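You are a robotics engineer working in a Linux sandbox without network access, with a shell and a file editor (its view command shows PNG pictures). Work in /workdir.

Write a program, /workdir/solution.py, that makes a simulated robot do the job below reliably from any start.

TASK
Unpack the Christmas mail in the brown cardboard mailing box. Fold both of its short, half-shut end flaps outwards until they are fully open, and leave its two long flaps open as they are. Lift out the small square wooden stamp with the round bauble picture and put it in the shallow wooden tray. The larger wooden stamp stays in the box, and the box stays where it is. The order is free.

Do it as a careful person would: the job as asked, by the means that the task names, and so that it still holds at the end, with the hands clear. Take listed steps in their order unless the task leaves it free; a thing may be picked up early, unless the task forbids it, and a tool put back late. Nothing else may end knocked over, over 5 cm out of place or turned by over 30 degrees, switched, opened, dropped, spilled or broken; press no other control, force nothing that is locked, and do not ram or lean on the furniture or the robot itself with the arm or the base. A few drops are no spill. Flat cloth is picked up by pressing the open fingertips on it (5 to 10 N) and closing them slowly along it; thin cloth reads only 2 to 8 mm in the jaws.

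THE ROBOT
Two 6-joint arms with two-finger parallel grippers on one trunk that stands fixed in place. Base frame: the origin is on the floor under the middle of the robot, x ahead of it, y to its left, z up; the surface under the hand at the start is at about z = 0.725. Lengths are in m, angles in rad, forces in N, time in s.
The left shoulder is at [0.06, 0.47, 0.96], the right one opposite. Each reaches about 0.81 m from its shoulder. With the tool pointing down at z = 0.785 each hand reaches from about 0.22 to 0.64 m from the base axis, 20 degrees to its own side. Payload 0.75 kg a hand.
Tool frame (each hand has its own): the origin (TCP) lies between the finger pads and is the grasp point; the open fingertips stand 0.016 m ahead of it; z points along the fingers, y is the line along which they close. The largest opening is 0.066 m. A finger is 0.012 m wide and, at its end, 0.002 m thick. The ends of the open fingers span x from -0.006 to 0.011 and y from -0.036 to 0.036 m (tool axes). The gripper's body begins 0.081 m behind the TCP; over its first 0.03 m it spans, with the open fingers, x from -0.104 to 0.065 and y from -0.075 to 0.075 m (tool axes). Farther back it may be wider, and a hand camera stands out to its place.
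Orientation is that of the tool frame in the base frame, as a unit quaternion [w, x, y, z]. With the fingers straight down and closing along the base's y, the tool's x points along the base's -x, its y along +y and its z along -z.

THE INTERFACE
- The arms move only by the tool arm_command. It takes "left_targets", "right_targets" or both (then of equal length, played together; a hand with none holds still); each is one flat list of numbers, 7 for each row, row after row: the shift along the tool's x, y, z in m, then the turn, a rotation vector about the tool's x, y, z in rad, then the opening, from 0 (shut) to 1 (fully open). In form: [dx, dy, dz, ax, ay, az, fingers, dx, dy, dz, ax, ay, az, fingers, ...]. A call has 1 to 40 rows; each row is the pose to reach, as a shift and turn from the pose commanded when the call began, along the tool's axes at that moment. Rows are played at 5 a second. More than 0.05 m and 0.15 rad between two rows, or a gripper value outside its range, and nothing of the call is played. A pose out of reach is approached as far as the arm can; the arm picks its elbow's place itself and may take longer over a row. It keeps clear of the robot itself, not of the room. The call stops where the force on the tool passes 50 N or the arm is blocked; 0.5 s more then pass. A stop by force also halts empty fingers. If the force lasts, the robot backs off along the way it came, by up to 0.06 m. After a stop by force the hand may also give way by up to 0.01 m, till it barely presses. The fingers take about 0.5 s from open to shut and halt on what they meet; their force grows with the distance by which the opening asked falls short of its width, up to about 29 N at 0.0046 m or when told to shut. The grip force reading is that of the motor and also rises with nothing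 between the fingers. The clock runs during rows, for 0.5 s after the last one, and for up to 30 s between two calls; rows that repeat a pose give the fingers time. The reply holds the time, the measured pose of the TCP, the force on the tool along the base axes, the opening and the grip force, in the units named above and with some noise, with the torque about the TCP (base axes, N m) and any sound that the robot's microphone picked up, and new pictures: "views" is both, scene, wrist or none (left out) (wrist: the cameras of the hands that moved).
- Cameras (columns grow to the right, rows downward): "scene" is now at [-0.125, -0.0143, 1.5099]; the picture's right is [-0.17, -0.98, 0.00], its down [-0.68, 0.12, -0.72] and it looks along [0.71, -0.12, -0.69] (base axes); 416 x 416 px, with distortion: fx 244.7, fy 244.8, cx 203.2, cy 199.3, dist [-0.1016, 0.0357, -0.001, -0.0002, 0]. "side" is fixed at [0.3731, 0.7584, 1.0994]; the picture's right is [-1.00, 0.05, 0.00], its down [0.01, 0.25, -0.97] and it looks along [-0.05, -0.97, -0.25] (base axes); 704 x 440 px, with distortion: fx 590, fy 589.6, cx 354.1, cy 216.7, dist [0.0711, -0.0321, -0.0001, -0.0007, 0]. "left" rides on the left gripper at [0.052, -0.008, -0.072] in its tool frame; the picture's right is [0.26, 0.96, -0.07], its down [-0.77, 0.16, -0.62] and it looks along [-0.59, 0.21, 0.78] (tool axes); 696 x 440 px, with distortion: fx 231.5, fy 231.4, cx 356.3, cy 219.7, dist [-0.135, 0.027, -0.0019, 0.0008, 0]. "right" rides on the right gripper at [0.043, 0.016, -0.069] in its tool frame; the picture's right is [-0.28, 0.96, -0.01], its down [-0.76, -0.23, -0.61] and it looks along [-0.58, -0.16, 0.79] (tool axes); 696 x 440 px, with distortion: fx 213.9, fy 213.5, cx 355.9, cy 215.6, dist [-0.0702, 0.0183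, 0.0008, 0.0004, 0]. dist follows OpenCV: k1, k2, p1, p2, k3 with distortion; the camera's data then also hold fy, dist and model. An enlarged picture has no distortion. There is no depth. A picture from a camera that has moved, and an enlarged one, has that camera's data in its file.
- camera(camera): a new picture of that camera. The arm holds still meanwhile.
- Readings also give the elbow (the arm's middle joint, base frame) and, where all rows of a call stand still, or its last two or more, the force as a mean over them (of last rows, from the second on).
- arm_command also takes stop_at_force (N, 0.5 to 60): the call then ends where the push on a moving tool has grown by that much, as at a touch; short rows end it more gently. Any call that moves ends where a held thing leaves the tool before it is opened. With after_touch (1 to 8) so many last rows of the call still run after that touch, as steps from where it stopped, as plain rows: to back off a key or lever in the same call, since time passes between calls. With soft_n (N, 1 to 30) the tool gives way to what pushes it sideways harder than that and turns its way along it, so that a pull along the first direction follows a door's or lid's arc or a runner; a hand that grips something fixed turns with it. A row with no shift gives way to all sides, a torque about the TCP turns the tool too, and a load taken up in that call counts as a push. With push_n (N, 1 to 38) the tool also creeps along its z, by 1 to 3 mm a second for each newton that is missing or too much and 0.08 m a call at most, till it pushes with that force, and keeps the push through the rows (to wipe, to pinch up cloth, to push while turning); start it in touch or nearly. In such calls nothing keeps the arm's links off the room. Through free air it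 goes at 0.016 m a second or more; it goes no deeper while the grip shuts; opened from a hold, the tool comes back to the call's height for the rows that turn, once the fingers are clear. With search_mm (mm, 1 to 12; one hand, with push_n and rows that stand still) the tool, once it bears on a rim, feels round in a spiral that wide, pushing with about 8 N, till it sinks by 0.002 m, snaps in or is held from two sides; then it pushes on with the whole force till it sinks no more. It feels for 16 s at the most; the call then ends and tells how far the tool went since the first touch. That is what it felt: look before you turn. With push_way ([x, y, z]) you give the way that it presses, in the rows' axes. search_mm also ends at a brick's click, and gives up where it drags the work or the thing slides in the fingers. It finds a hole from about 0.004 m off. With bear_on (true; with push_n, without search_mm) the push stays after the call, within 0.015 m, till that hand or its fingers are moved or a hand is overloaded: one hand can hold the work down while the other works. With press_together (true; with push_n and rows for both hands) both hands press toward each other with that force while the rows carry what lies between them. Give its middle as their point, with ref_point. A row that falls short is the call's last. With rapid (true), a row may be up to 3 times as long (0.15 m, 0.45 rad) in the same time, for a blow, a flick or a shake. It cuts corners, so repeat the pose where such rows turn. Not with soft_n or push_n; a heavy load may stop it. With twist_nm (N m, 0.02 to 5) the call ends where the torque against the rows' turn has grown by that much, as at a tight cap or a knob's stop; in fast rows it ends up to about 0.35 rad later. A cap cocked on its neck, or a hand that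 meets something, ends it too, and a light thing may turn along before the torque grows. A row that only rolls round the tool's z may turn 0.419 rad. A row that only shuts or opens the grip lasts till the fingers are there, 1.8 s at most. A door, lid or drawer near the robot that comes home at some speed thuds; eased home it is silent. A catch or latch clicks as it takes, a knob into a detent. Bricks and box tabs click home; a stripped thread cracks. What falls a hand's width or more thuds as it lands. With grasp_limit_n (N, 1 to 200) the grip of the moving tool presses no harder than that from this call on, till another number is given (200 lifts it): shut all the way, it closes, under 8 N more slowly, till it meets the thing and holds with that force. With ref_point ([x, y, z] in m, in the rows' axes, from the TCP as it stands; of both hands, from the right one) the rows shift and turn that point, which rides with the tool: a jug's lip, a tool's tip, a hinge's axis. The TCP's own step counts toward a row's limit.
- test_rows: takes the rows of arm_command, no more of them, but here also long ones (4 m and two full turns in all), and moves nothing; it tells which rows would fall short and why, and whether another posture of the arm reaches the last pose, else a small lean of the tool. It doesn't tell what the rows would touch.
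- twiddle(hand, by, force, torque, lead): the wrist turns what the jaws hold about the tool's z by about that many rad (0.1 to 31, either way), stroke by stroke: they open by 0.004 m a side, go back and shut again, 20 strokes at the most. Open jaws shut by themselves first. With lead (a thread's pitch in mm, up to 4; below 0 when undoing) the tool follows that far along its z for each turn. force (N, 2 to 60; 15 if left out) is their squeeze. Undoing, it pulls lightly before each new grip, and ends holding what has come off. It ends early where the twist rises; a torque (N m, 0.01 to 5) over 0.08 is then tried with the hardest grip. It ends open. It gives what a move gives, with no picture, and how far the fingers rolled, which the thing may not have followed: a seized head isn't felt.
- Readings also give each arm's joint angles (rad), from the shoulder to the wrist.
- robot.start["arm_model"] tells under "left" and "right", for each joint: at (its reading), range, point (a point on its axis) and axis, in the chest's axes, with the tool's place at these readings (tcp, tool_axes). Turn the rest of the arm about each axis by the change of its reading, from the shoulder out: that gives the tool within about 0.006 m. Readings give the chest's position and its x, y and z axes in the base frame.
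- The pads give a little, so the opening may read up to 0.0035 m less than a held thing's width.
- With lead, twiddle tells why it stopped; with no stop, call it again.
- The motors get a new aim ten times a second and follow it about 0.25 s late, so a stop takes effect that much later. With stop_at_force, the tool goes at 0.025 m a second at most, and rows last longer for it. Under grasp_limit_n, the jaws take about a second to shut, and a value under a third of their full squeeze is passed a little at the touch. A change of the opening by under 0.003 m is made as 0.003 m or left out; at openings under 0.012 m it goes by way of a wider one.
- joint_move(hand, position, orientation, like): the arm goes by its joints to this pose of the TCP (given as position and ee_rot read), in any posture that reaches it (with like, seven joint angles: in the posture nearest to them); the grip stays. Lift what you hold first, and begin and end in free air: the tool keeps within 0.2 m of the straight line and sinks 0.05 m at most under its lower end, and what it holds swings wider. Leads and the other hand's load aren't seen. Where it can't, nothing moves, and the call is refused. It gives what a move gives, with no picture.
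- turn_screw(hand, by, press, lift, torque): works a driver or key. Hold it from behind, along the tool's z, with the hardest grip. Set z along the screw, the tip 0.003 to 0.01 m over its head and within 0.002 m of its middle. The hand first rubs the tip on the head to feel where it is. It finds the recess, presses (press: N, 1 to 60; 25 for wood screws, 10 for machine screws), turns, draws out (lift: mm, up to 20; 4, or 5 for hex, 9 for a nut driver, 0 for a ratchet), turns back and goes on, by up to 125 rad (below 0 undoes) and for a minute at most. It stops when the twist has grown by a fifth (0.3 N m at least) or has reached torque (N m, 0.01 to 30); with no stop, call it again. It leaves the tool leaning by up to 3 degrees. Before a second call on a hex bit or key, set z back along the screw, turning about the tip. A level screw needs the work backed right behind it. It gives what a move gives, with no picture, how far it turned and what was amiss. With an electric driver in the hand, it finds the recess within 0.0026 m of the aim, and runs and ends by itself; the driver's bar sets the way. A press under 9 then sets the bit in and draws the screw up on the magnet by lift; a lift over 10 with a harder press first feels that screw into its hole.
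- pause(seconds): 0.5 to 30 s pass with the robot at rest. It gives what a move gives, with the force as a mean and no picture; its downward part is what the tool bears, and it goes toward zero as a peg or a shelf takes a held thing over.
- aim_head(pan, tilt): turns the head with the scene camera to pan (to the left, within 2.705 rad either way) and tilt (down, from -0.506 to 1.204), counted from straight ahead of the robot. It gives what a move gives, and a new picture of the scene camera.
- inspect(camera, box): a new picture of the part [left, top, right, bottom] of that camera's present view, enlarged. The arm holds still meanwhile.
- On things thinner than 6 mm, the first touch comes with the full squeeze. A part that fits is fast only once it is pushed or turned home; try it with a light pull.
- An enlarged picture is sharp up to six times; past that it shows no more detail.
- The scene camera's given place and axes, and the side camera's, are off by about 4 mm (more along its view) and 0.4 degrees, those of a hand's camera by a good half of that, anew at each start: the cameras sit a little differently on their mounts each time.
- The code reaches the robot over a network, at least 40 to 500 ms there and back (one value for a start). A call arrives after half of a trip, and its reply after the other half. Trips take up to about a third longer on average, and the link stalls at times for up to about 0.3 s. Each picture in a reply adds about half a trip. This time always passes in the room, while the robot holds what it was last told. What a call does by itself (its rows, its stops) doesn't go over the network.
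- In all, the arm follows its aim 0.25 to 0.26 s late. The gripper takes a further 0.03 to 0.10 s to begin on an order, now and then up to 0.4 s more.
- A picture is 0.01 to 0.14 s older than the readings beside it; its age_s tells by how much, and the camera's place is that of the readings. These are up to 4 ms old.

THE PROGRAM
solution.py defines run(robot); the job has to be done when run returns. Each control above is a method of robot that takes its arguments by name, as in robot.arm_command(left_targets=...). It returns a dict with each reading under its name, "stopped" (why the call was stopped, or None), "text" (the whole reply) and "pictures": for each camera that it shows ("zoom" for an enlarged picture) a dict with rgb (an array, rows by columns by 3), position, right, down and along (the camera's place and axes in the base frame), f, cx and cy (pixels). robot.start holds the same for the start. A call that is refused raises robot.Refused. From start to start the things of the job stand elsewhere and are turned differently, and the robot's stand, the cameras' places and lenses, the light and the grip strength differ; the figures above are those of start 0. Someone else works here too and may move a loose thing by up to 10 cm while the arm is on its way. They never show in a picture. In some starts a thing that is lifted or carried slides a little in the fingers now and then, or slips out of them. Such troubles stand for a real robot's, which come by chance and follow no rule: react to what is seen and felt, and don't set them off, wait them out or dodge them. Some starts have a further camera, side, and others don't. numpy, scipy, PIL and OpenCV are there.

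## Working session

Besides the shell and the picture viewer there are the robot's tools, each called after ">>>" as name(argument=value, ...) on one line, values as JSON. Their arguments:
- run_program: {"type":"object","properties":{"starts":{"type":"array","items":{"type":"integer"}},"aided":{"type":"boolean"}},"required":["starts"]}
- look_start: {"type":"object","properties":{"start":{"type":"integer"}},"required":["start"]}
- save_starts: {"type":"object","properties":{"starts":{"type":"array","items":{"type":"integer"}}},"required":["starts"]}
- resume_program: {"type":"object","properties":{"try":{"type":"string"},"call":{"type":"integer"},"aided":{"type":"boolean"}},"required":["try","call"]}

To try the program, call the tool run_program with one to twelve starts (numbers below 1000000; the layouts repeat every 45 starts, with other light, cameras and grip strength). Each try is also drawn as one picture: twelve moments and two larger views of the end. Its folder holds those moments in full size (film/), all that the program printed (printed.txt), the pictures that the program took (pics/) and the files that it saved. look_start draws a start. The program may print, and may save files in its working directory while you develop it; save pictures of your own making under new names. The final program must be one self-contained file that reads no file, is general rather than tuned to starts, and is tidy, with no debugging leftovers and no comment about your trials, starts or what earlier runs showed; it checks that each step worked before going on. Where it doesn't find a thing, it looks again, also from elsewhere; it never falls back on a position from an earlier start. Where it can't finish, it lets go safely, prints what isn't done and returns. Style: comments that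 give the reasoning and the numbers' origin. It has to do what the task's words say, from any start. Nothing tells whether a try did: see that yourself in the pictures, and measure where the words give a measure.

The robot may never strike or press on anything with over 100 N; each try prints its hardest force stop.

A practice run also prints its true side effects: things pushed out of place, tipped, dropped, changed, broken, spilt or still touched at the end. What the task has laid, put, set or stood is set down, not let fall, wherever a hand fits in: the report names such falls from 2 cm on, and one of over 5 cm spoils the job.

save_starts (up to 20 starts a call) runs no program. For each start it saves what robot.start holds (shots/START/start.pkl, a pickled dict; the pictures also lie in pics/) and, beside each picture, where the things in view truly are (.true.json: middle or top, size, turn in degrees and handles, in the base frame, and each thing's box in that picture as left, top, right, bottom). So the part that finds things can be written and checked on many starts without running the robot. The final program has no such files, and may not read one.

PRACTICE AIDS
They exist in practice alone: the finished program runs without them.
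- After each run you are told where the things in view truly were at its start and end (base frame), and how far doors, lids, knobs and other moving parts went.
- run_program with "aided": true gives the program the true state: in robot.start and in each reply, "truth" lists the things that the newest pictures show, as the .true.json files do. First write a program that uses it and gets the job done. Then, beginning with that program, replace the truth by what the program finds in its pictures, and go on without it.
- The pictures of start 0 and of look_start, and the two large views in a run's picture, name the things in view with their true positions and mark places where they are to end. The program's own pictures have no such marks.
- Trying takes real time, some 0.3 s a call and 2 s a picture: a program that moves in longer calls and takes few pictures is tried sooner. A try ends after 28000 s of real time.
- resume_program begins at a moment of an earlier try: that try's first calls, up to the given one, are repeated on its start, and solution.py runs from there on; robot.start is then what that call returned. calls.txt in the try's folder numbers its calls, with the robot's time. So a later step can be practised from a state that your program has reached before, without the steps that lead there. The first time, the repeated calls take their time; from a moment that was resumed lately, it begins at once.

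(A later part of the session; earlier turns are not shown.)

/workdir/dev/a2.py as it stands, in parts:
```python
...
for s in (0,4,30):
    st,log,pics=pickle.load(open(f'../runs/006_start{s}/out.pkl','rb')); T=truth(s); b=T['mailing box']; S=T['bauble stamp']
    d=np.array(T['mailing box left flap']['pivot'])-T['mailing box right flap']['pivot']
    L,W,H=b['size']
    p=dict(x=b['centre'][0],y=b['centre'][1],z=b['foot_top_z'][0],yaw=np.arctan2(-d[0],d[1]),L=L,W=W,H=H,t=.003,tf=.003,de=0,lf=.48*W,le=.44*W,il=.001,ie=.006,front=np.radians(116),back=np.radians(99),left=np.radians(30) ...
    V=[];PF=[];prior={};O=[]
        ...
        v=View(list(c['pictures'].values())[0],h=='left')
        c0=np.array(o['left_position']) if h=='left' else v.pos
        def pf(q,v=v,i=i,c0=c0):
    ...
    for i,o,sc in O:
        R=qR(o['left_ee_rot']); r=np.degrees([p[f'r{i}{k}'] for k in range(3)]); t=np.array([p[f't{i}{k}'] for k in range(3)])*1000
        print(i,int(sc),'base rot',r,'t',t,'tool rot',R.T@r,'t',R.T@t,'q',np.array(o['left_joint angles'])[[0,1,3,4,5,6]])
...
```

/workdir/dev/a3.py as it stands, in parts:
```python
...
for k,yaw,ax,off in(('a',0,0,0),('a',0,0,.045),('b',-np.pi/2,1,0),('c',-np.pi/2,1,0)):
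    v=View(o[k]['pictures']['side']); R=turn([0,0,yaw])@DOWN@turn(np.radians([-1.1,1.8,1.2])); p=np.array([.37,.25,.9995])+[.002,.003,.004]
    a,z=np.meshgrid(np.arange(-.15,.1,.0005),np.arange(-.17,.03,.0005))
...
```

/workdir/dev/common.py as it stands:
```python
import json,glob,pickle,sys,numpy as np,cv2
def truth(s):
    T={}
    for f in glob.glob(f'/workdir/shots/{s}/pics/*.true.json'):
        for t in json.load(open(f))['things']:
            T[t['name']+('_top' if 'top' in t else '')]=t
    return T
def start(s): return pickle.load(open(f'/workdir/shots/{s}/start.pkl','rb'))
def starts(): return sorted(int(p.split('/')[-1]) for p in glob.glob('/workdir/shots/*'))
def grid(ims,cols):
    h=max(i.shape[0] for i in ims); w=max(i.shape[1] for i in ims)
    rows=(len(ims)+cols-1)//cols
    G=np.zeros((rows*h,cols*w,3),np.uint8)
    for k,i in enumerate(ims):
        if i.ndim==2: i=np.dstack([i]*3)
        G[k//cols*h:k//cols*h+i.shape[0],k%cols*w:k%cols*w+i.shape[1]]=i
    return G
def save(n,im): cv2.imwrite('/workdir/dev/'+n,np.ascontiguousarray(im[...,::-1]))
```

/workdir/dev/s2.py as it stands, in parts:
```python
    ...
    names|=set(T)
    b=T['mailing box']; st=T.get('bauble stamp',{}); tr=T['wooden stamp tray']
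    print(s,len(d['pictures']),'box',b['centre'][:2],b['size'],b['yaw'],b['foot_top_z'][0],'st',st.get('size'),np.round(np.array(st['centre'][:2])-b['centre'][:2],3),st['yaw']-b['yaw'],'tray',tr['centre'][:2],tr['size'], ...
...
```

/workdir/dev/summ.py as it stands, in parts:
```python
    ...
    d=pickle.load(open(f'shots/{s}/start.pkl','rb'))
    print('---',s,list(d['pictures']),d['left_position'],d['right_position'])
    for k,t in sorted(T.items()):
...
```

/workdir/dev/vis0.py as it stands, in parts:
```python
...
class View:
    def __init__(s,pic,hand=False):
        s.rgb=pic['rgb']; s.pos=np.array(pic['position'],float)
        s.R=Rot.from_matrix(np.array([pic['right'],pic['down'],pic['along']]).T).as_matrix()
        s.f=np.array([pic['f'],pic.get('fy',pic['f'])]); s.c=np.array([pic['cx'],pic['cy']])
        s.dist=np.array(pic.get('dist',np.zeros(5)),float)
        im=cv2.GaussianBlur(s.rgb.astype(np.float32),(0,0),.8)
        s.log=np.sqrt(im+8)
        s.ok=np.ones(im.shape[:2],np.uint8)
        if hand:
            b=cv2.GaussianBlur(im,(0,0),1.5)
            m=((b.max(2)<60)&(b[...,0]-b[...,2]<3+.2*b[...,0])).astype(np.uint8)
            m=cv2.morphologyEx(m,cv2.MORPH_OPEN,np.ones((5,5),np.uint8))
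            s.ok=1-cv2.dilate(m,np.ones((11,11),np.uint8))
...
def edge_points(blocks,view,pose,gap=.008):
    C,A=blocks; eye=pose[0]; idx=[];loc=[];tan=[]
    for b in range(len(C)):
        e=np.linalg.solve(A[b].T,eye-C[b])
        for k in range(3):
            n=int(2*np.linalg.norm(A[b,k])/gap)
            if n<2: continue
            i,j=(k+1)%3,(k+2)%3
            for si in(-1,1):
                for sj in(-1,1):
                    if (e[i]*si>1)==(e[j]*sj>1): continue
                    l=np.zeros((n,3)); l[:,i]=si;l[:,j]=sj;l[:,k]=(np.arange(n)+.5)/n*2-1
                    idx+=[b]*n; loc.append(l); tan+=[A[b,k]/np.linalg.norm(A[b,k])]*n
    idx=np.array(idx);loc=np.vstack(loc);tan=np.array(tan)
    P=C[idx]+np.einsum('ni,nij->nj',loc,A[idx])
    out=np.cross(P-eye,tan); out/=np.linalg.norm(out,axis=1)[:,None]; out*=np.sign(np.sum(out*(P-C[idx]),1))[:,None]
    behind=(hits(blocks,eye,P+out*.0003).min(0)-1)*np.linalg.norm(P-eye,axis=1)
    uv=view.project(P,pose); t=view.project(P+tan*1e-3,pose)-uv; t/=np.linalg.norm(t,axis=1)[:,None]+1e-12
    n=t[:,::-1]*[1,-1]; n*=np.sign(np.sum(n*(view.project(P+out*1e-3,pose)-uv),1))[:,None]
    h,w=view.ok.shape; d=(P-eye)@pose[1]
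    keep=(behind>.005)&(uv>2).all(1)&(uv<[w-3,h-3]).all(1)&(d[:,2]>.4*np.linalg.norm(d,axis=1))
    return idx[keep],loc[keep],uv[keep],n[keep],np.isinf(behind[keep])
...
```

```bash
cd /workdir/dev && cat > p1_vision.py <<'E'
"""Unpack the mailing box: fold out its end flaps and put the bauble stamp in the tray.

The box, the tray and the stamp are modelled as a few blocks whose edges are fitted to the
pictures. The head camera finds them; a hand camera adds the scale and tells how that hand
truly lies against its readings. As a rule neither arm reaches both the box and the tray, so
the left hand sets the stamp down on bare table between them and the right hand takes it on.
"""
import itertools
from dataclasses import dataclass, replace

import cv2
import numpy as np
from scipy.spatial.transform import Rotation

X, Y, Z = np.eye(3)
DEG = np.pi / 180
DOWN = np.diag([-1.0, 1.0, -1.0])  # fingers down, closing along the base's y


class Trouble(Exception):
    """A step did not work; the text says which."""


def turn(vector):
    return cv2.Rodrigues(np.asarray(vector, float))[0]


def turn_of(matrix):
    return Rotation.from_matrix(matrix).as_rotvec()


def unit(vectors):
    return vectors / (np.linalg.norm(vectors, axis=-1, keepdims=True) + 1e-12)


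def wrap(angle, period=2 * np.pi):
    return (angle + period / 2) % period - period / 2


# ---------------------------------------------------------------------------------------------
# Models. A block is a 4 x 3 array: its middle, then its three half axes.
# ---------------------------------------------------------------------------------------------

CARD = 0.003  # single-wall corrugated card


def block(middle, size):
    return np.vstack([middle, np.diag(size) / 2])


@dataclass
class Thing:
    x: float
    y: float
    z: float
    yaw: float

    @property
    def place(self):
        return np.array([self.x, self.y, self.z])

    @property
    def axes(self):
        return turn(Z * self.yaw)

    def local(self, points):
        return (points - self.place) @ self.axes

    def placed(self, blocks):
        blocks = np.array(blocks) @ self.axes.T
        blocks[:, 0] += self.place
        return blocks


@dataclass
class Container(Thing):
    """Stands on the table at height z, with its length along its own y."""
    length: float
    width: float
    height: float

    def walls(self, wall, floor, end_height):
        parts = [block(Z * floor / 2, [self.width, self.length, floor])]
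        for side in (-1, 1):
            parts.append(block([side * (self.width - wall) / 2, 0, self.height / 2],
                               [wall, self.length, self.height]))
            parts.append(block([0, side * (self.length - wall) / 2, end_height / 2],
                               [self.width, wall, end_height]))
        return parts

    def covers(self, points, margin=0.0):
        half = np.array([self.width, self.length]) / 2 + margin
        return (np.abs(self.local(points)[..., :2]) < half).all(-1)

    def at_height(self, z, eye):
        """The copy standing at height z that looks just the same from the eye."""
        k = (z - eye[2]) / (self.z - eye[2])
        x, y, _ = eye + k * (self.place - eye)
        return replace(self, x=x, y=y, z=z, length=k * self.length, width=k * self.width,
                       height=k * self.height)


@dataclass
class Box(Container):
    """Flap angles count from shut. These are first guesses; the pictures correct them."""
    left: float = 30 * DEG
    right: float = 30 * DEG
    front: float = 115 * DEG
    back: float = 100 * DEG
    end_flap: float = 0.43  # flap lengths over the box's width: a little under a half
    long_flap: float = 0.47

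    OUTWARD = {"left": Y, "right": -Y, "front": -X, "back": X}

    @property
    def top(self):
        return self.z + self.height + self.long_flap * self.width

    def flap(self, name):
        """Hinge middle, length and half of the hinge line of a flap, in the box's frame."""
        out = self.OUTWARD[name]
        if name in ("left", "right"):  # these fold in under the long flaps, between the walls
            return (out * (self.length - CARD) / 2 + Z * (self.height - CARD),
                    self.end_flap * self.width, X * (self.width / 2 - 2 * CARD))
        return (out * (self.width - CARD) / 2 + Z * self.height,
                self.long_flap * self.width, Y * (self.length - CARD) / 2)

    def blocks(self, without=None):
        parts = self.walls(CARD, CARD, self.height - CARD)
        for name, out in self.OUTWARD.items():
            if name != without:
                hinge, length, across = self.flap(name)
                cos, sin = np.cos(getattr(self, name)), np.sin(getattr(self, name))
                half = (Z * sin - out * cos) * length / 2
                parts.append([hinge + half, half, across, (out * sin + Z * cos) * CARD / 2])
        return self.placed(parts)


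@dataclass
class Tray(Container):
    BOARD = 0.007  # thickness of its walls and its floor

    def blocks(self):
        return self.placed(self.walls(self.BOARD, self.BOARD, self.height))


@dataclass
class Stamp(Thing):
    """Its place is the middle of its top face, the only face with clear edges all round."""
    side: float

    THICK = 0.023  # wood and rubber; good to 3 mm, and setting down feels for the rest
    RING = 0.335  # radius of the bauble in the picture over the stamp's side

    def blocks(self):
        return self.placed([block([0, 0, 0], [self.side, self.side, 0.0002])])


@dataclass
class Offset:
    """How a hand lies against its readings: a shift (base axes) and a turn (tool axes)."""
    x: float = 0.0
    y: float = 0.0
    z: float = 0.0
    ax: float = 0.0
    ay: float = 0.0
    az: float = 0.0

    def true(self, p, R):
        return p + [self.x, self.y, self.z], R @ turn([self.ax, self.ay, self.az])

    def read(self, p, R):
        return p - [self.x, self.y, self.z], R @ turn([self.ax, self.ay, self.az]).T


def distances(points, blocks):
    """From each point to the nearest block; 0 inside one."""
    half = np.linalg.norm(blocks[:, 1:], axis=2)
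    local = (points - blocks[:, :1]) @ unit(blocks[:, 1:]).transpose(0, 2, 1)
    return np.linalg.norm(np.maximum(np.abs(local) - half[:, None], 0), axis=2).min(0)


def first_hits(blocks, eye, points):
    """Where the ray to each point first meets a block: 1 at the point, inf if nowhere."""
    inverse = np.linalg.inv(blocks[:, 1:])
    origin, ray = (eye - blocks[:, :1]) @ inverse, (points - eye) @ inverse + 1e-12
    a, b = (-1 - origin) / ray, (1 - origin) / ray
    enter, leave = np.minimum(a, b).max(2), np.maximum(a, b).min(2)
    return np.where((enter < leave) & (enter > 0), enter, np.inf).min(0)


# ---------------------------------------------------------------------------------------------
# Pictures, and fitting the models to them
# ---------------------------------------------------------------------------------------------

def sample(image, pixels):
    grid = pixels.astype(np.float32).reshape(len(pixels), -1, 2)
    values = cv2.remap(image, grid, None, cv2.INTER_LINEAR)
    return values.reshape(pixels.shape[:-1] + image.shape[2:])


def plane(thing, half_x, half_y, step):
    """A level grid of points round a thing's place; rows run along its x."""
    xs, ys = np.arange(-half_x, half_x, step), np.arange(-half_y, half_y, step)
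    return thing.place + xs[:, None, None] * thing.axes[:, 0] + ys[:, None] * thing.axes[:, 1]


class View:
    """A picture with its camera. For a hand camera, tool is the TCP's pose as it was read."""

    def __init__(self, picture, tool=None, offset=None):
        self.eye = np.array(picture["position"], float)
        axes = np.array([picture["right"], picture["down"], picture["along"]]).T
        self.axes = Rotation.from_matrix(axes).as_matrix()
        self.focal = np.array([picture["f"], picture.get("fy", picture["f"])])
        self.centre = np.array([picture["cx"], picture["cy"]])
        self.distortion = np.array(picture.get("dist", np.zeros(5)), float)
        self.tool, self.offset, self.own_offset = tool, offset, Offset()

        # The table is the largest bright thing in any view, so it serves as the white card.
        rgb = cv2.GaussianBlur(np.asarray(picture["rgb"], np.float32), (0, 0), 0.8)
        darkest = rgb.min(2)
        rgb /= np.maximum(np.median(rgb[darkest >= np.percentile(darkest, 75)], axis=0), 1)
        self.rgb = rgb
        self.tone = np.sqrt(180 * rgb + 8)  # the root evens out contrast in light and shade
        red, green, blue = cv2.split(cv2.GaussianBlur(rgb, (0, 0), 0.8))
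        self.warmth = (red - blue) / (red + blue + 0.04)  # table 0, card and wood over 0.25
        self.brown = ((self.warmth > 0.2) & (red > 0.9 * green)).astype(np.float32)
        self.bare = ((np.abs(self.warmth) < 0.12) & (green > 0.45)).astype(np.float32)
        # The robot is dark and colourless; edges on it or beside it are not the model's.
        robot = ((green < 0.3) & (self.warmth < 0.1)).astype(np.uint8)
        robot = cv2.morphologyEx(robot, cv2.MORPH_OPEN, np.ones((7, 7), np.uint8))
        self.clear = 1 - cv2.dilate(robot, np.ones((9, 9), np.uint8))

    def pose(self):
        if self.tool is None:
            return self.eye, self.axes
        p, R = self.own_offset.true(*self.offset.true(*self.tool))
        change = R @ self.tool[1].T
        return p + change @ (self.eye - self.tool[0]), change @ self.axes

    def project(self, points):
        eye, axes = self.pose()
        d = (points - eye) @ axes
        depth = np.maximum(d[..., 2], 1e-3)
        x, y = d[..., 0] / depth, d[..., 1] / depth
        k1, k2, p1, p2, k3 = self.distortion
        r2 = np.minimum(x * x + y * y, 6.0)  # the polynomial means nothing outside the picture
        gain = 1 + r2 * (k1 + r2 * (k2 + r2 * k3))
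        bent = [x * gain + 2 * p1 * x * y + p2 * (r2 + 2 * x * x),
                y * gain + 2 * p2 * x * y + p1 * (r2 + 2 * y * y)]
        return np.stack(bent, -1) * self.focal + self.centre


class Edges:
    """Points along the visible outlines of blocks, each matched to an edge in a picture."""

    def __init__(self, blocks, view, reach, others=None, gap=0.007):
        self.view = view
        eye, axes = view.pose()
        self.index, self.local, along = self.outlines(blocks, eye, gap)
        points = self.points(blocks)
        out = unit(np.cross(points - eye, along))
        out *= np.sign(np.sum(out * (points - blocks[self.index, 0]), 1))[:, None]

        # An edge shows where the ray that just misses it goes on for 5 mm or more.
        solids = blocks if others is None else np.concatenate([blocks, others])
        far = np.linalg.norm(points - eye, axis=1)
        beyond = (first_hits(solids, eye, points + 0.0003 * out) - 1) * far
        pixels = view.project(points)
        normal = unit(view.project(points + 0.001 * along) - pixels)[:, ::-1] * [1, -1]
        outward = view.project(points + 0.001 * out) - pixels
        normal *= np.sign(np.sum(normal * outward, 1))[:, None]
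        keep = ((beyond > 0.005) & ((points - eye) @ axes[:, 2] > 0.45 * far)
                & (sample(view.clear, pixels) > 0))
        shift, strength = self.search(pixels, normal, np.isinf(beyond), reach)
        self.index, self.local, self.normal = self.index[keep], self.local[keep], normal[keep]
        self.found, self.strength = (pixels + shift[:, None] * normal)[keep], strength[keep]

    @staticmethod
    def outlines(blocks, eye, gap):
        """Points on the edges between a face that looks at the eye and one that does not."""
        index, local, along = [], [], []
        for number, part in enumerate(blocks):
            seen_from = np.linalg.solve(part[1:].T, eye - part[0])
            for k, a, b in itertools.product(range(3), (-1, 1), (-1, 1)):
                i, j = (k + 1) % 3, (k + 2) % 3
                count = int(2 * np.linalg.norm(part[1 + k]) / gap)
                if count >= 2 and (seen_from[i] * a > 1) != (seen_from[j] * b > 1):
                    line = np.zeros((count, 3))
                    line[:, i], line[:, j] = a, b
                    line[:, k] = (2 * np.arange(count) + 1) / count - 1
                    local.append(line)
                    index += [number] * count
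                    along += [part[1 + k]] * count
        return np.array(index), np.vstack(local), unit(np.array(along))

    def search(self, pixels, normal, against_table, reach):
        """The best edge within reach pixels along each normal: its shift and strength (0-1)."""
        steps = np.arange(-reach - 1, reach + 1.01, 0.5)
        sideways = np.array([-2, 0, 2])[:, None] * (normal[:, ::-1] * [1, -1])[:, None, None]
        grid = (pixels[:, None] + steps[:, None] * normal[:, None])[:, :, None] + sideways
        profile, clear = sample(self.view.tone, grid).mean(2), sample(self.view.clear, grid).min(2)
        slope = profile[:, 2:] - profile[:, :-2]
        # From brown to the table the blue always rises; other edges may go either way.
        size = np.where(against_table[:, None], 1.5 * np.maximum(slope[..., 2], 0),
                        np.linalg.norm(slope, axis=2))
        before, at, after, steps = size[:, :-2], size[:, 1:-1], size[:, 2:], steps[2:-2]
        peak = (at >= before) & (at > after) & (clear[:, :-4] * clear[:, 4:] > 0)
        best = np.arange(len(pixels)), (at * peak * np.exp(-(steps / reach) ** 2)).argmax(1)
        bend = np.minimum(before[best] - 2 * at[best] + after[best], -1e-6)
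        fine = np.clip(0.25 * (before[best] - after[best]) / bend, -0.25, 0.25)
        # Grain alone gives slopes of up to about 0.15.
        return steps[best[1]] + fine, np.clip((at[best] - 0.15) / 0.5, 0, 1) * peak[best]

    def points(self, blocks):
        parts = blocks[self.index]
        return parts[:, 0] + np.einsum("ni,nij->nj", self.local, parts[:, 1:])

    def misses(self, blocks):
        return np.sum((self.view.project(self.points(blocks)) - self.found) * self.normal, 1)


def agreement(blocks, view, others=None, gap=0.007):
    """The share of the visible outline that lies on an edge; under 30 points count for less."""
    edges = Edges(blocks, view, 3, others, gap)
    near = np.exp(-(edges.misses(blocks) / 1.5) ** 2)
    return float(np.sum(edges.strength * near) / max(len(near), 30))


def fit(things, views, free, reaches, others=None, gap=0.007):
    """Adjust things, in place, till their outlines lie on the pictures' edges.

    free lists (object, names of its numbers, how far each is likely to be off); reaches gives
    the search width in pixels for each round. Returns the agreement in the worst view.
    """
    unknowns = [(owner, name) for owner, names, _ in free for name in names.split()]
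    stiffness = np.array([spread ** -2.0 for _, names, spread in free for _ in names.split()])

    def blocks_for(numbers):
        for (owner, name), number in zip(unknowns, numbers):
            setattr(owner, name, float(number))
        return np.concatenate([thing.blocks() for thing in things])

    def misses_for(numbers):
        blocks = blocks_for(numbers)
        return np.concatenate([edges.misses(blocks) for edges in matches])

    values = first = np.array([getattr(owner, name) for owner, name in unknowns])
    for reach in reaches:
        matches = [Edges(blocks_for(values), view, reach, others, gap) for view in views]
        strength = np.concatenate([edges.strength for edges in matches])
        misses = misses_for(values)
        slopes = np.array([misses_for(values + 1e-5 * nudge) - misses
                           for nudge in np.eye(len(values))]) / 1e-5
        step = np.zeros(len(values))
        for share in (0.6, 0.3, 0.2, 0.2, 0.2):  # ever less patient with wrong matches
            left = (misses + step @ slopes) / max(0.8, share * reach)
            weights = strength / (1 + left ** 2) ** 2 / max(1, reach / 4) ** 2
            step = -np.linalg.solve((slopes * weights) @ slopes.T + np.diag(stiffness),
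                                    slopes @ (weights * misses) + stiffness * (values - first))
        values = values + step
    return min(agreement(blocks_for(values), view, others, gap) for view in views)


FINE = (5, 4, 3, 2, 2)
NEAR = (12, 9, 7) + FINE
WIDE = (24, 24, 16) + NEAR  # 24 pixels are 6 degrees in a hand camera


def brown_rectangles(view, area):
    """Up to three brown, oblong patches of the box's and tray's size on the plane of area."""
    step = 0.005
    grid = plane(area, 0.4, 0.7, step)
    brown = sample(view.brown, view.project(grid))
    best, shapes = np.full(brown.shape, -1.0), np.zeros(brown.shape + (2,))
    window = plane(Thing(0, 0, 0, 0), 0.3, 0.3, step)
    for length, yaw in itertools.product(0.24 * 1.1 ** np.arange(8), np.arange(-90, 90, 10) * DEG):
        shape = Container(0, 0, 0, yaw, length, 0.68 * length, 0)
        inside = shape.covers(window)
        rim = shape.covers(window, 0.02) & ~inside
        score = cv2.filter2D(brown, -1, inside / inside.sum() - rim / rim.sum(),
                             borderType=cv2.BORDER_CONSTANT)
        shapes[score > best] = length, yaw
        best = np.maximum(best, score)
    found = []
    while len(found) < 3 and best.max() > 0.4:
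        at = np.unravel_index(best.argmax(), best.shape)
        length, yaw = shapes[at]
        found.append(Container(*grid[at], yaw, length, 0.68 * length, 0))
        best[found[-1].covers(grid, 0.05)] = -1
    return found


def fit_shape(thing, view, reaches):
    """Fit place and size at a given table height, which one camera alone cannot tell."""
    return fit([thing], [view], [(thing, "x y length", 0.03), (thing, "yaw", 0.2),
                                 (thing, "width", 0.1 * thing.width),
                                 (thing, "height", 0.1 * thing.height)], reaches)


def best_shape(guesses, view):
    scores = [fit_shape(guess, view, NEAR) for guess in guesses]
    return guesses[int(np.argmax(scores))] if scores and max(scores) > 0.5 else None


def find_box(view, patches):
    """Seen from the head, the box with its flaps covers more table than it stands on."""
    guesses = []
    for patch, share, twist in itertools.product(patches, (0.82, 0.92), (-8 * DEG, 0, 8 * DEG)):
        length = share * patch.length
        x, y, _ = patch.at_height(patch.z + 0.2 * length, view.eye).place
        guesses.append(Box(x, y, patch.z, patch.yaw + twist, length, 0.38 * length, 0.23 * length))
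    return best_shape(guesses, view)


def find_tray(view, patches):
    guesses = []
    for patch, share in itertools.product(patches, (0.9, 0.97, 1.04)):
        x, y, _ = patch.at_height(patch.z + 0.014, view.eye).place
        guesses.append(Tray(x, y, patch.z, patch.yaw, share * patch.length,
                            0.95 * share * patch.width, 0.028))
    return best_shape(guesses, view)


def measure_flaps(box, view):
    """Try every angle of each end flap, since a fit only finds what is near, then refine."""
    angles = np.arange(0, 181, 3) * DEG
    for name in ("left", "right"):
        scores = [agreement(replace(box, **{name: angle}).blocks(), view) for angle in angles]
        setattr(box, name, angles[np.argmax(scores)])
    return fit([box], [view], [(box, "x y", 0.003), (box, "yaw", 0.02),
                               (box, "left right", 3 * DEG)], FINE)


def rings(view, grid, radii):
    """The three best thin dark circles on a grid of 1 mm: (contrast, middle, radius)."""
    pixels = view.project(grid)
    light = np.log(cv2.GaussianBlur(sample(view.rgb[..., 0].copy(), pixels), (0, 0), 0.7) + 0.05)

    def shifted(image, by):
        return cv2.warpAffine(image, np.array([[1, 0, -by[1]], [0, 1, -by[0]]]),
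                              image.shape[::-1], borderMode=cv2.BORDER_REPLICATE)

    spokes = [np.array([np.cos(a), np.sin(a)]) for a in np.arange(16) * np.pi / 8]
    dips = [np.minimum(shifted(light, 2.5 * s), shifted(light, -2.5 * s)) - light for s in spokes]
    best, size = np.zeros_like(light), np.zeros_like(light)
    for radius in radii:
        around = np.sort([shifted(d, 1000 * radius * s) for d, s in zip(dips, spokes)], axis=0)
        score = around[3:6].mean(0)  # the bauble's cap and its wavy line spoil up to three spokes
        size[score > best] = radius
        best = np.maximum(best, score)
    best *= cv2.blur(sample(view.warmth, pixels), (15, 15)) > 0.1  # it is printed on wood
    found = []
    for _ in range(3):
        at = np.unravel_index(best.argmax(), best.shape)
        found.append((float(best[at]), grid[at], float(size[at])))
        best[np.linalg.norm(grid - grid[at], axis=2) < 0.01] = 0
    return found


def find_bauble(view, grid, others, side=None):
    """The wooden square with a ring on it, as it would lie on the grid's plane, or None."""
    low, high = (0.032, 0.064) if side is None else (0.8 * side, 1.2 * side)
    best, best_score = None, 0.5
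    for contrast, middle, radius in rings(view, grid, np.arange(low, high, 0.0015) * Stamp.RING):
        if contrast < 0.015:
            continue
        for yaw in np.arange(-45, 45, 15) * DEG:
            stamp = Stamp(*middle, yaw, radius / Stamp.RING)
            # The ring sits a little off the middle; search no wider than the gap round it.
            wide = np.linalg.norm(view.project(middle + 0.1 * stamp.side * Y) - view.project(middle))
            reaches = [max(2, round(share * wide)) for share in (1, 1, 0.7, 0.5, 0.3)]
            score = fit([stamp], [view], [(stamp, "x y", 0.004), (stamp, "yaw", 0.3),
                                          (stamp, "side", 0.0005)], reaches, others, 0.003)
            if score > best_score:
                best, best_score = stamp, score
        if best is not None:
            return best
    return None


def tray_room(view, tray):
    """Points of the tray's floor, and how far each is from a wall or from anything in it."""
    step = 0.002
    floor = replace(tray, z=tray.z + tray.BOARD)
    grid = plane(floor, tray.width / 2 - tray.BOARD, tray.length / 2 - tray.BOARD, step)
    tone = cv2.GaussianBlur(sample(view.tone, view.project(grid)), (0, 0), 0.7)
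    # The grain runs lengthwise, so along its length the bare floor hardly changes.
    change = np.linalg.norm(np.gradient(tone, axis=1), axis=2)
    taken = cv2.morphologyEx((change > 0.4).astype(np.uint8), cv2.MORPH_OPEN, np.ones((2, 2), np.uint8))
    taken = cv2.morphologyEx(taken, cv2.MORPH_CLOSE, np.ones((1, 20), np.uint8))
    room = cv2.distanceTransform(np.pad(1 - taken, 1), cv2.DIST_L2, 5)[1:-1, 1:-1]
    return grid, room * step
E
cat > dbg.py <<'E'
def _draw(view,blocks,others=None,txt=''):
    im=(255*np.clip(view.rgb*.8,0,1)**.7).astype(np.uint8).copy()
    e=Edges(blocks,view,2,others,.004); uv=view.project(e.points(blocks)); m=e.misses(blocks)
    for (u,v),s,d in zip(uv,e.strength,m): cv2.circle(im,(int(round(u)),int(round(v))),0,(0,255,0) if s>.3 and abs(d)<1.2 else (255,0,255),-1)
    cv2.putText(im,txt,(4,16),0,.5,(255,255,0),1)
    return im
E
cat > a4.py <<'E'
from common import *
import time
exec(open('p1_vision.py').read()); exec(open('dbg.py').read())
np.set_printoptions(suppress=True,linewidth=170,precision=3)
def qR(q): return Rotation.from_quat([q[1],q[2],q[3],q[0]]).as_matrix()
ims=[]
for s in (9,38,34,40,15,22):
    o=pickle.load(open(f'../runs/007_start{s}/out.pkl','rb')); T=truth(s); t0=time.time()
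    z0=(o['start']['left_position'][2]+o['start']['right_position'][2])/2-.29
    v=View(o['over']['pictures']['zoom']); P=brown_rectangles(v,Thing(.5,0,z0,0))
    box=find_box(v,P); tray=find_tray(v,[p for p in P if not box.covers(p.place,.03)])
    print(s,len(P),'z0 %.3f'%z0,'over',agreement(box.blocks(),v),agreement(tray.blocks(),v),'cross',find_box(v,[p for p in P if not box.covers(p.place,.03)]),find_tray(v,[p for p in P if box.covers(p.place,.03)]),time.time()-t0)
    vb=View(o['box']['pictures']['zoom']); vt=View(o['tray']['pictures']['zoom'])
    print('  zoom',fit_shape(box,vb,NEAR),measure_flaps(box,vb),box.left/DEG,box.right/DEG,fit_shape(tray,vt,NEAR))
    vh=View(o['high']['pictures']['left'],(np.array(o['pose']['left_position']),qR(o['pose']['left_ee_rot'])),Offset())
    res=[]
    for z in z0+np.arange(-.09,.1,.03):
        b=box.at_height(z,vb.eye); off=vh.offset=Offset()
        sc=fit([b],[vb,vh],[(b,'x y z length width height',.02),(off,'ax ay az',.06),(off,'x y z',.007)],WIDE); res.append((sc,b,off))
    print('  ',[(round(r[0],2),round(r[1].z,3)) for r in res])
    sc,box,vh.offset=max(res,key=lambda r:r[0]); tray=tray.at_height(box.z,vb.eye); B=T['mailing box'];Tr=T['wooden stamp tray']
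    print('  box',box.place-[*B['centre'][:2],B['foot_top_z'][0]],np.array([box.length,box.width,box.height])-B['size'],'tray',tray.place[:2]-Tr['centre'][:2],np.array([tray.length,tray.width,tray.height])-Tr['size'])
    g=plane(replace(box,z=box.z+.045),box.width/2,box.length/2,.001)
    st=find_bauble(vh,g,box.blocks()); print('  ',[(round(r[0],3),round(r[2],4)) for r in rings(vh,g,np.arange(.011,.021,.0005))],st and st.side,T['bauble stamp']['size'][0],time.time()-t0)
    G,room=tray_room(vt,tray); it=_draw(vt,tray.blocks(),txt='%.3f'%room.max())
    for u in vt.project(G[room>.04])[::3]: cv2.circle(it,(int(u[0]),int(u[1])),0,(0,255,255),-1)
    for u in vt.project(G[room==0])[::2]: cv2.circle(it,(int(u[0]),int(u[1])),0,(255,0,0),-1)
    ims.append(np.hstack([_draw(v,np.concatenate([box.blocks(),tray.blocks()])),it,_draw(vh,np.concatenate([box.blocks()]+([st.blocks()] if st else [])))[:416]]))
save('v.png',grid(ims[:4],1))
E
python3 a4.py
```

```text
9 2 z0 0.776 over 0.9341108541665645 0.8807801674339137 cross Box(x=0.3422092455689027, y=-0.16272346630274517, z=np.float64(0.7759499999999999), yaw=1.3731385203988415, length=0.2258445840956675, width=0.0899904750976148, height=0.05323076335676363, left=0.5235987755982988, right=0.5235987755982988, front=2.007128639793479, back=1.7453292519943295, end_flap=0.43, long_flap=0.47) Tray(x=0.49485666953704144, y=0.1123726508969887, z=np.float64(0.7759499999999999), yaw=-0.09013162491526505, length=0.31125845781393124, width=0.2132329741499984, height=0.03064888297846799) 1.4940359592437744
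  zoom 0.9187279609623454 0.9205514058711064 29.999525207024792 30.8674472759649 0.9373780074258954
   [(0.78, 0.719), (0.78, 0.727), (0.78, 0.734), (0.46, 0.78), (0.47, 0.786), (0.18, 0.825), (0.19, 0.859)]
  box [-0.003 -0.007  0.004] [-0.002 -0.001 -0.002] tray [-0.003 -0.005] [ 0.002 -0.011 -0.009]
   [(0.024, 0.0125), (0.0, 0.0), (0.0, 0.0)] 0.037964110421856795 0.041 3.6528849601745605
38 3 z0 0.802 over 0.8996726652176473 0.8293924863184342 cross Box(x=0.5524890878556364, y=0.195850776979178, z=np.float64(0.8021), yaw=-0.08546389442943693, length=0.3622775359175127, width=0.13798601855947545, height=0.08143266242219756, left=0.5235987755982988, right=0.5235987755982988, front=2.007128639793479, back=1.7453292519943295, end_flap=0.43, long_flap=0.47) None 2.582176685333252
  zoom 0.906679473493786 0.9109331100256287 29.566886366270705 28.81638169554865 0.7765304347593706
   [(0.51, 0.769), (0.51, 0.776), (0.51, 0.783), (0.79, 0.812), (0.8, 0.818), (0.52, 0.851), (0.28, 0.895)]
  box [ 0.     0.005 -0.003] [0.    0.001 0.   ] tray [0.005 0.006] [ 0.004 -0.003 -0.006]
   [(0.074, 0.0165), (0.0, 0.0), (0.0, 0.0)] 0.048494374918757285 0.051 5.18226170539856
34 2 z0 0.776 over 0.9430786897719915 0.8425039404720565 cross Box(x=0.37225594392044364, y=-0.20208652294376245, z=np.float64(0.7764), yaw=1.12720299314326, length=0.2805916063087587, width=0.12814218509484093, height=0.06947696546233285, left=0.5235987755982988, right=0.5235987755982988, front=2.007128639793479, back=1.7453292519943295, end_flap=0.43, long_flap=0.47) Tray(x=0.5211550430550391, y=0.15469360220200443, z=np.float64(0.7764), yaw=-0.05272205890212816, length=0.3879434317874033, width=0.27697565400707813, height=0.02670374377755811) 1.6644668579101562
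  zoom 0.9062738333951469 0.9082323769347994 29.59444894369569 29.70970929228329 0.9221607593131587
   [(0.6, 0.725), (0.6, 0.733), (0.6, 0.741), (0.62, 0.786), (0.8, 0.796), (0.47, 0.837), (0.53, 0.842)]
  box [-0.014 -0.004  0.014] [-0.009 -0.003 -0.003] tray [-0.011  0.002] [-0.003 -0.013 -0.006]
   [(0.07, 0.014), (0.0, 0.0), (0.0, 0.0)] 0.041011529448671605 0.045 4.211116790771484
40 2 z0 0.707 over 0.9416910599829454 0.8809681122868855 cross Box(x=0.3741250822816704, y=-0.17080827555611794, z=np.float64(0.70655), yaw=1.371527231585, length=0.2283849883091472, width=0.09030643711261437, height=0.06104381851784217, left=0.5235987755982988, right=0.5235987755982988, front=2.007128639793479, back=1.7453292519943295, end_flap=0.43, long_flap=0.47) Tray(x=0.5752294833273114, y=0.15567236264343984, z=np.float64(0.70655), yaw=-0.14624524127321106, length=0.3331011206620297, width=0.22692077353580173, height=0.03103971139210455) 1.5367498397827148
  zoom 0.9271658842439987 0.9292626938240035 29.280824598629547 31.399826010587645 0.8608353163596404
   [(0.6, 0.639), (0.6, 0.649), (0.6, 0.658), (0.92, 0.716), (0.92, 0.724), (0.52, 0.773), (0.56, 0.788)]
  box [0.001 0.009 0.   ] [-0.001 -0.001 -0.001] tray [0.005 0.017] [ 0.001  0.007 -0.008]
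   [(0.049, 0.014), (0.0, 0.0), (0.0, 0.0)] None 0.046 3.881077766418457
15 2 z0 0.721 over 0.9456554512870811 0.9271445622336695 cross None Tray(x=0.48072639004419393, y=0.21849376249513583, z=np.float64(0.7214), yaw=0.1624334301344394, length=0.34938480419736245, width=0.2416406235161562, height=0.02510352881496027) 1.634434461593628
  zoom 0.9228297189812088 0.9225528072274802 29.549775745780057 30.271636567499176 0.91556028839214
   [(0.58, 0.642), (0.85, 0.706), (0.85, 0.714), (0.85, 0.722), (0.47, 0.771), (0.37, 0.783), (0.11, 0.797)]
  box [-0.002 -0.001 -0.007] [0.001 0.    0.001] tray [ 0.002 -0.005] [ 0.003 -0.007 -0.006]
   [(0.073, 0.015), (0.0, 0.0), (0.0, 0.0)] 0.04554955202772954 0.048 4.185774326324463
22 3 z0 0.725 over 0.7139971410337442 0.8129461813504317 cross Box(x=0.6423795781452837, y=0.13860767098200463, z=np.float64(0.7250000000000001), yaw=0.1070378127406866, length=0.39188846459227294, width=0.13356540338540215, height=0.05110096697105271, left=0.5235987755982988, right=0.5235987755982988, front=2.007128639793479, back=1.7453292519943295, end_flap=0.43, long_flap=0.47) Tray(x=0.5361620607372678, y=-0.41054311052203407, z=np.float64(0.7250000000000001), yaw=0.16092705032656585, length=0.3772323584315327, width=0.22292682887468124, height=0.01552815134493239) 2.283616304397583
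  zoom 0.0 0.0 0.0 0.0 0.0
   [(0.0, 0.636), (0.0, 0.674), (0.0, 0.698), (0.0, 0.727), (0.0, 0.758), (0.0, 0.785), (0.0, 0.814)]
  box [ 0.024 -0.565 -0.154] [ 0.001 -0.051 -0.036] tray [0.334 0.537] [0.108 0.06  0.007]
   [(0.0, 0.0), (0.0, 0.0), (0.0, 0.0)] None 0.051 4.40177583694458
```

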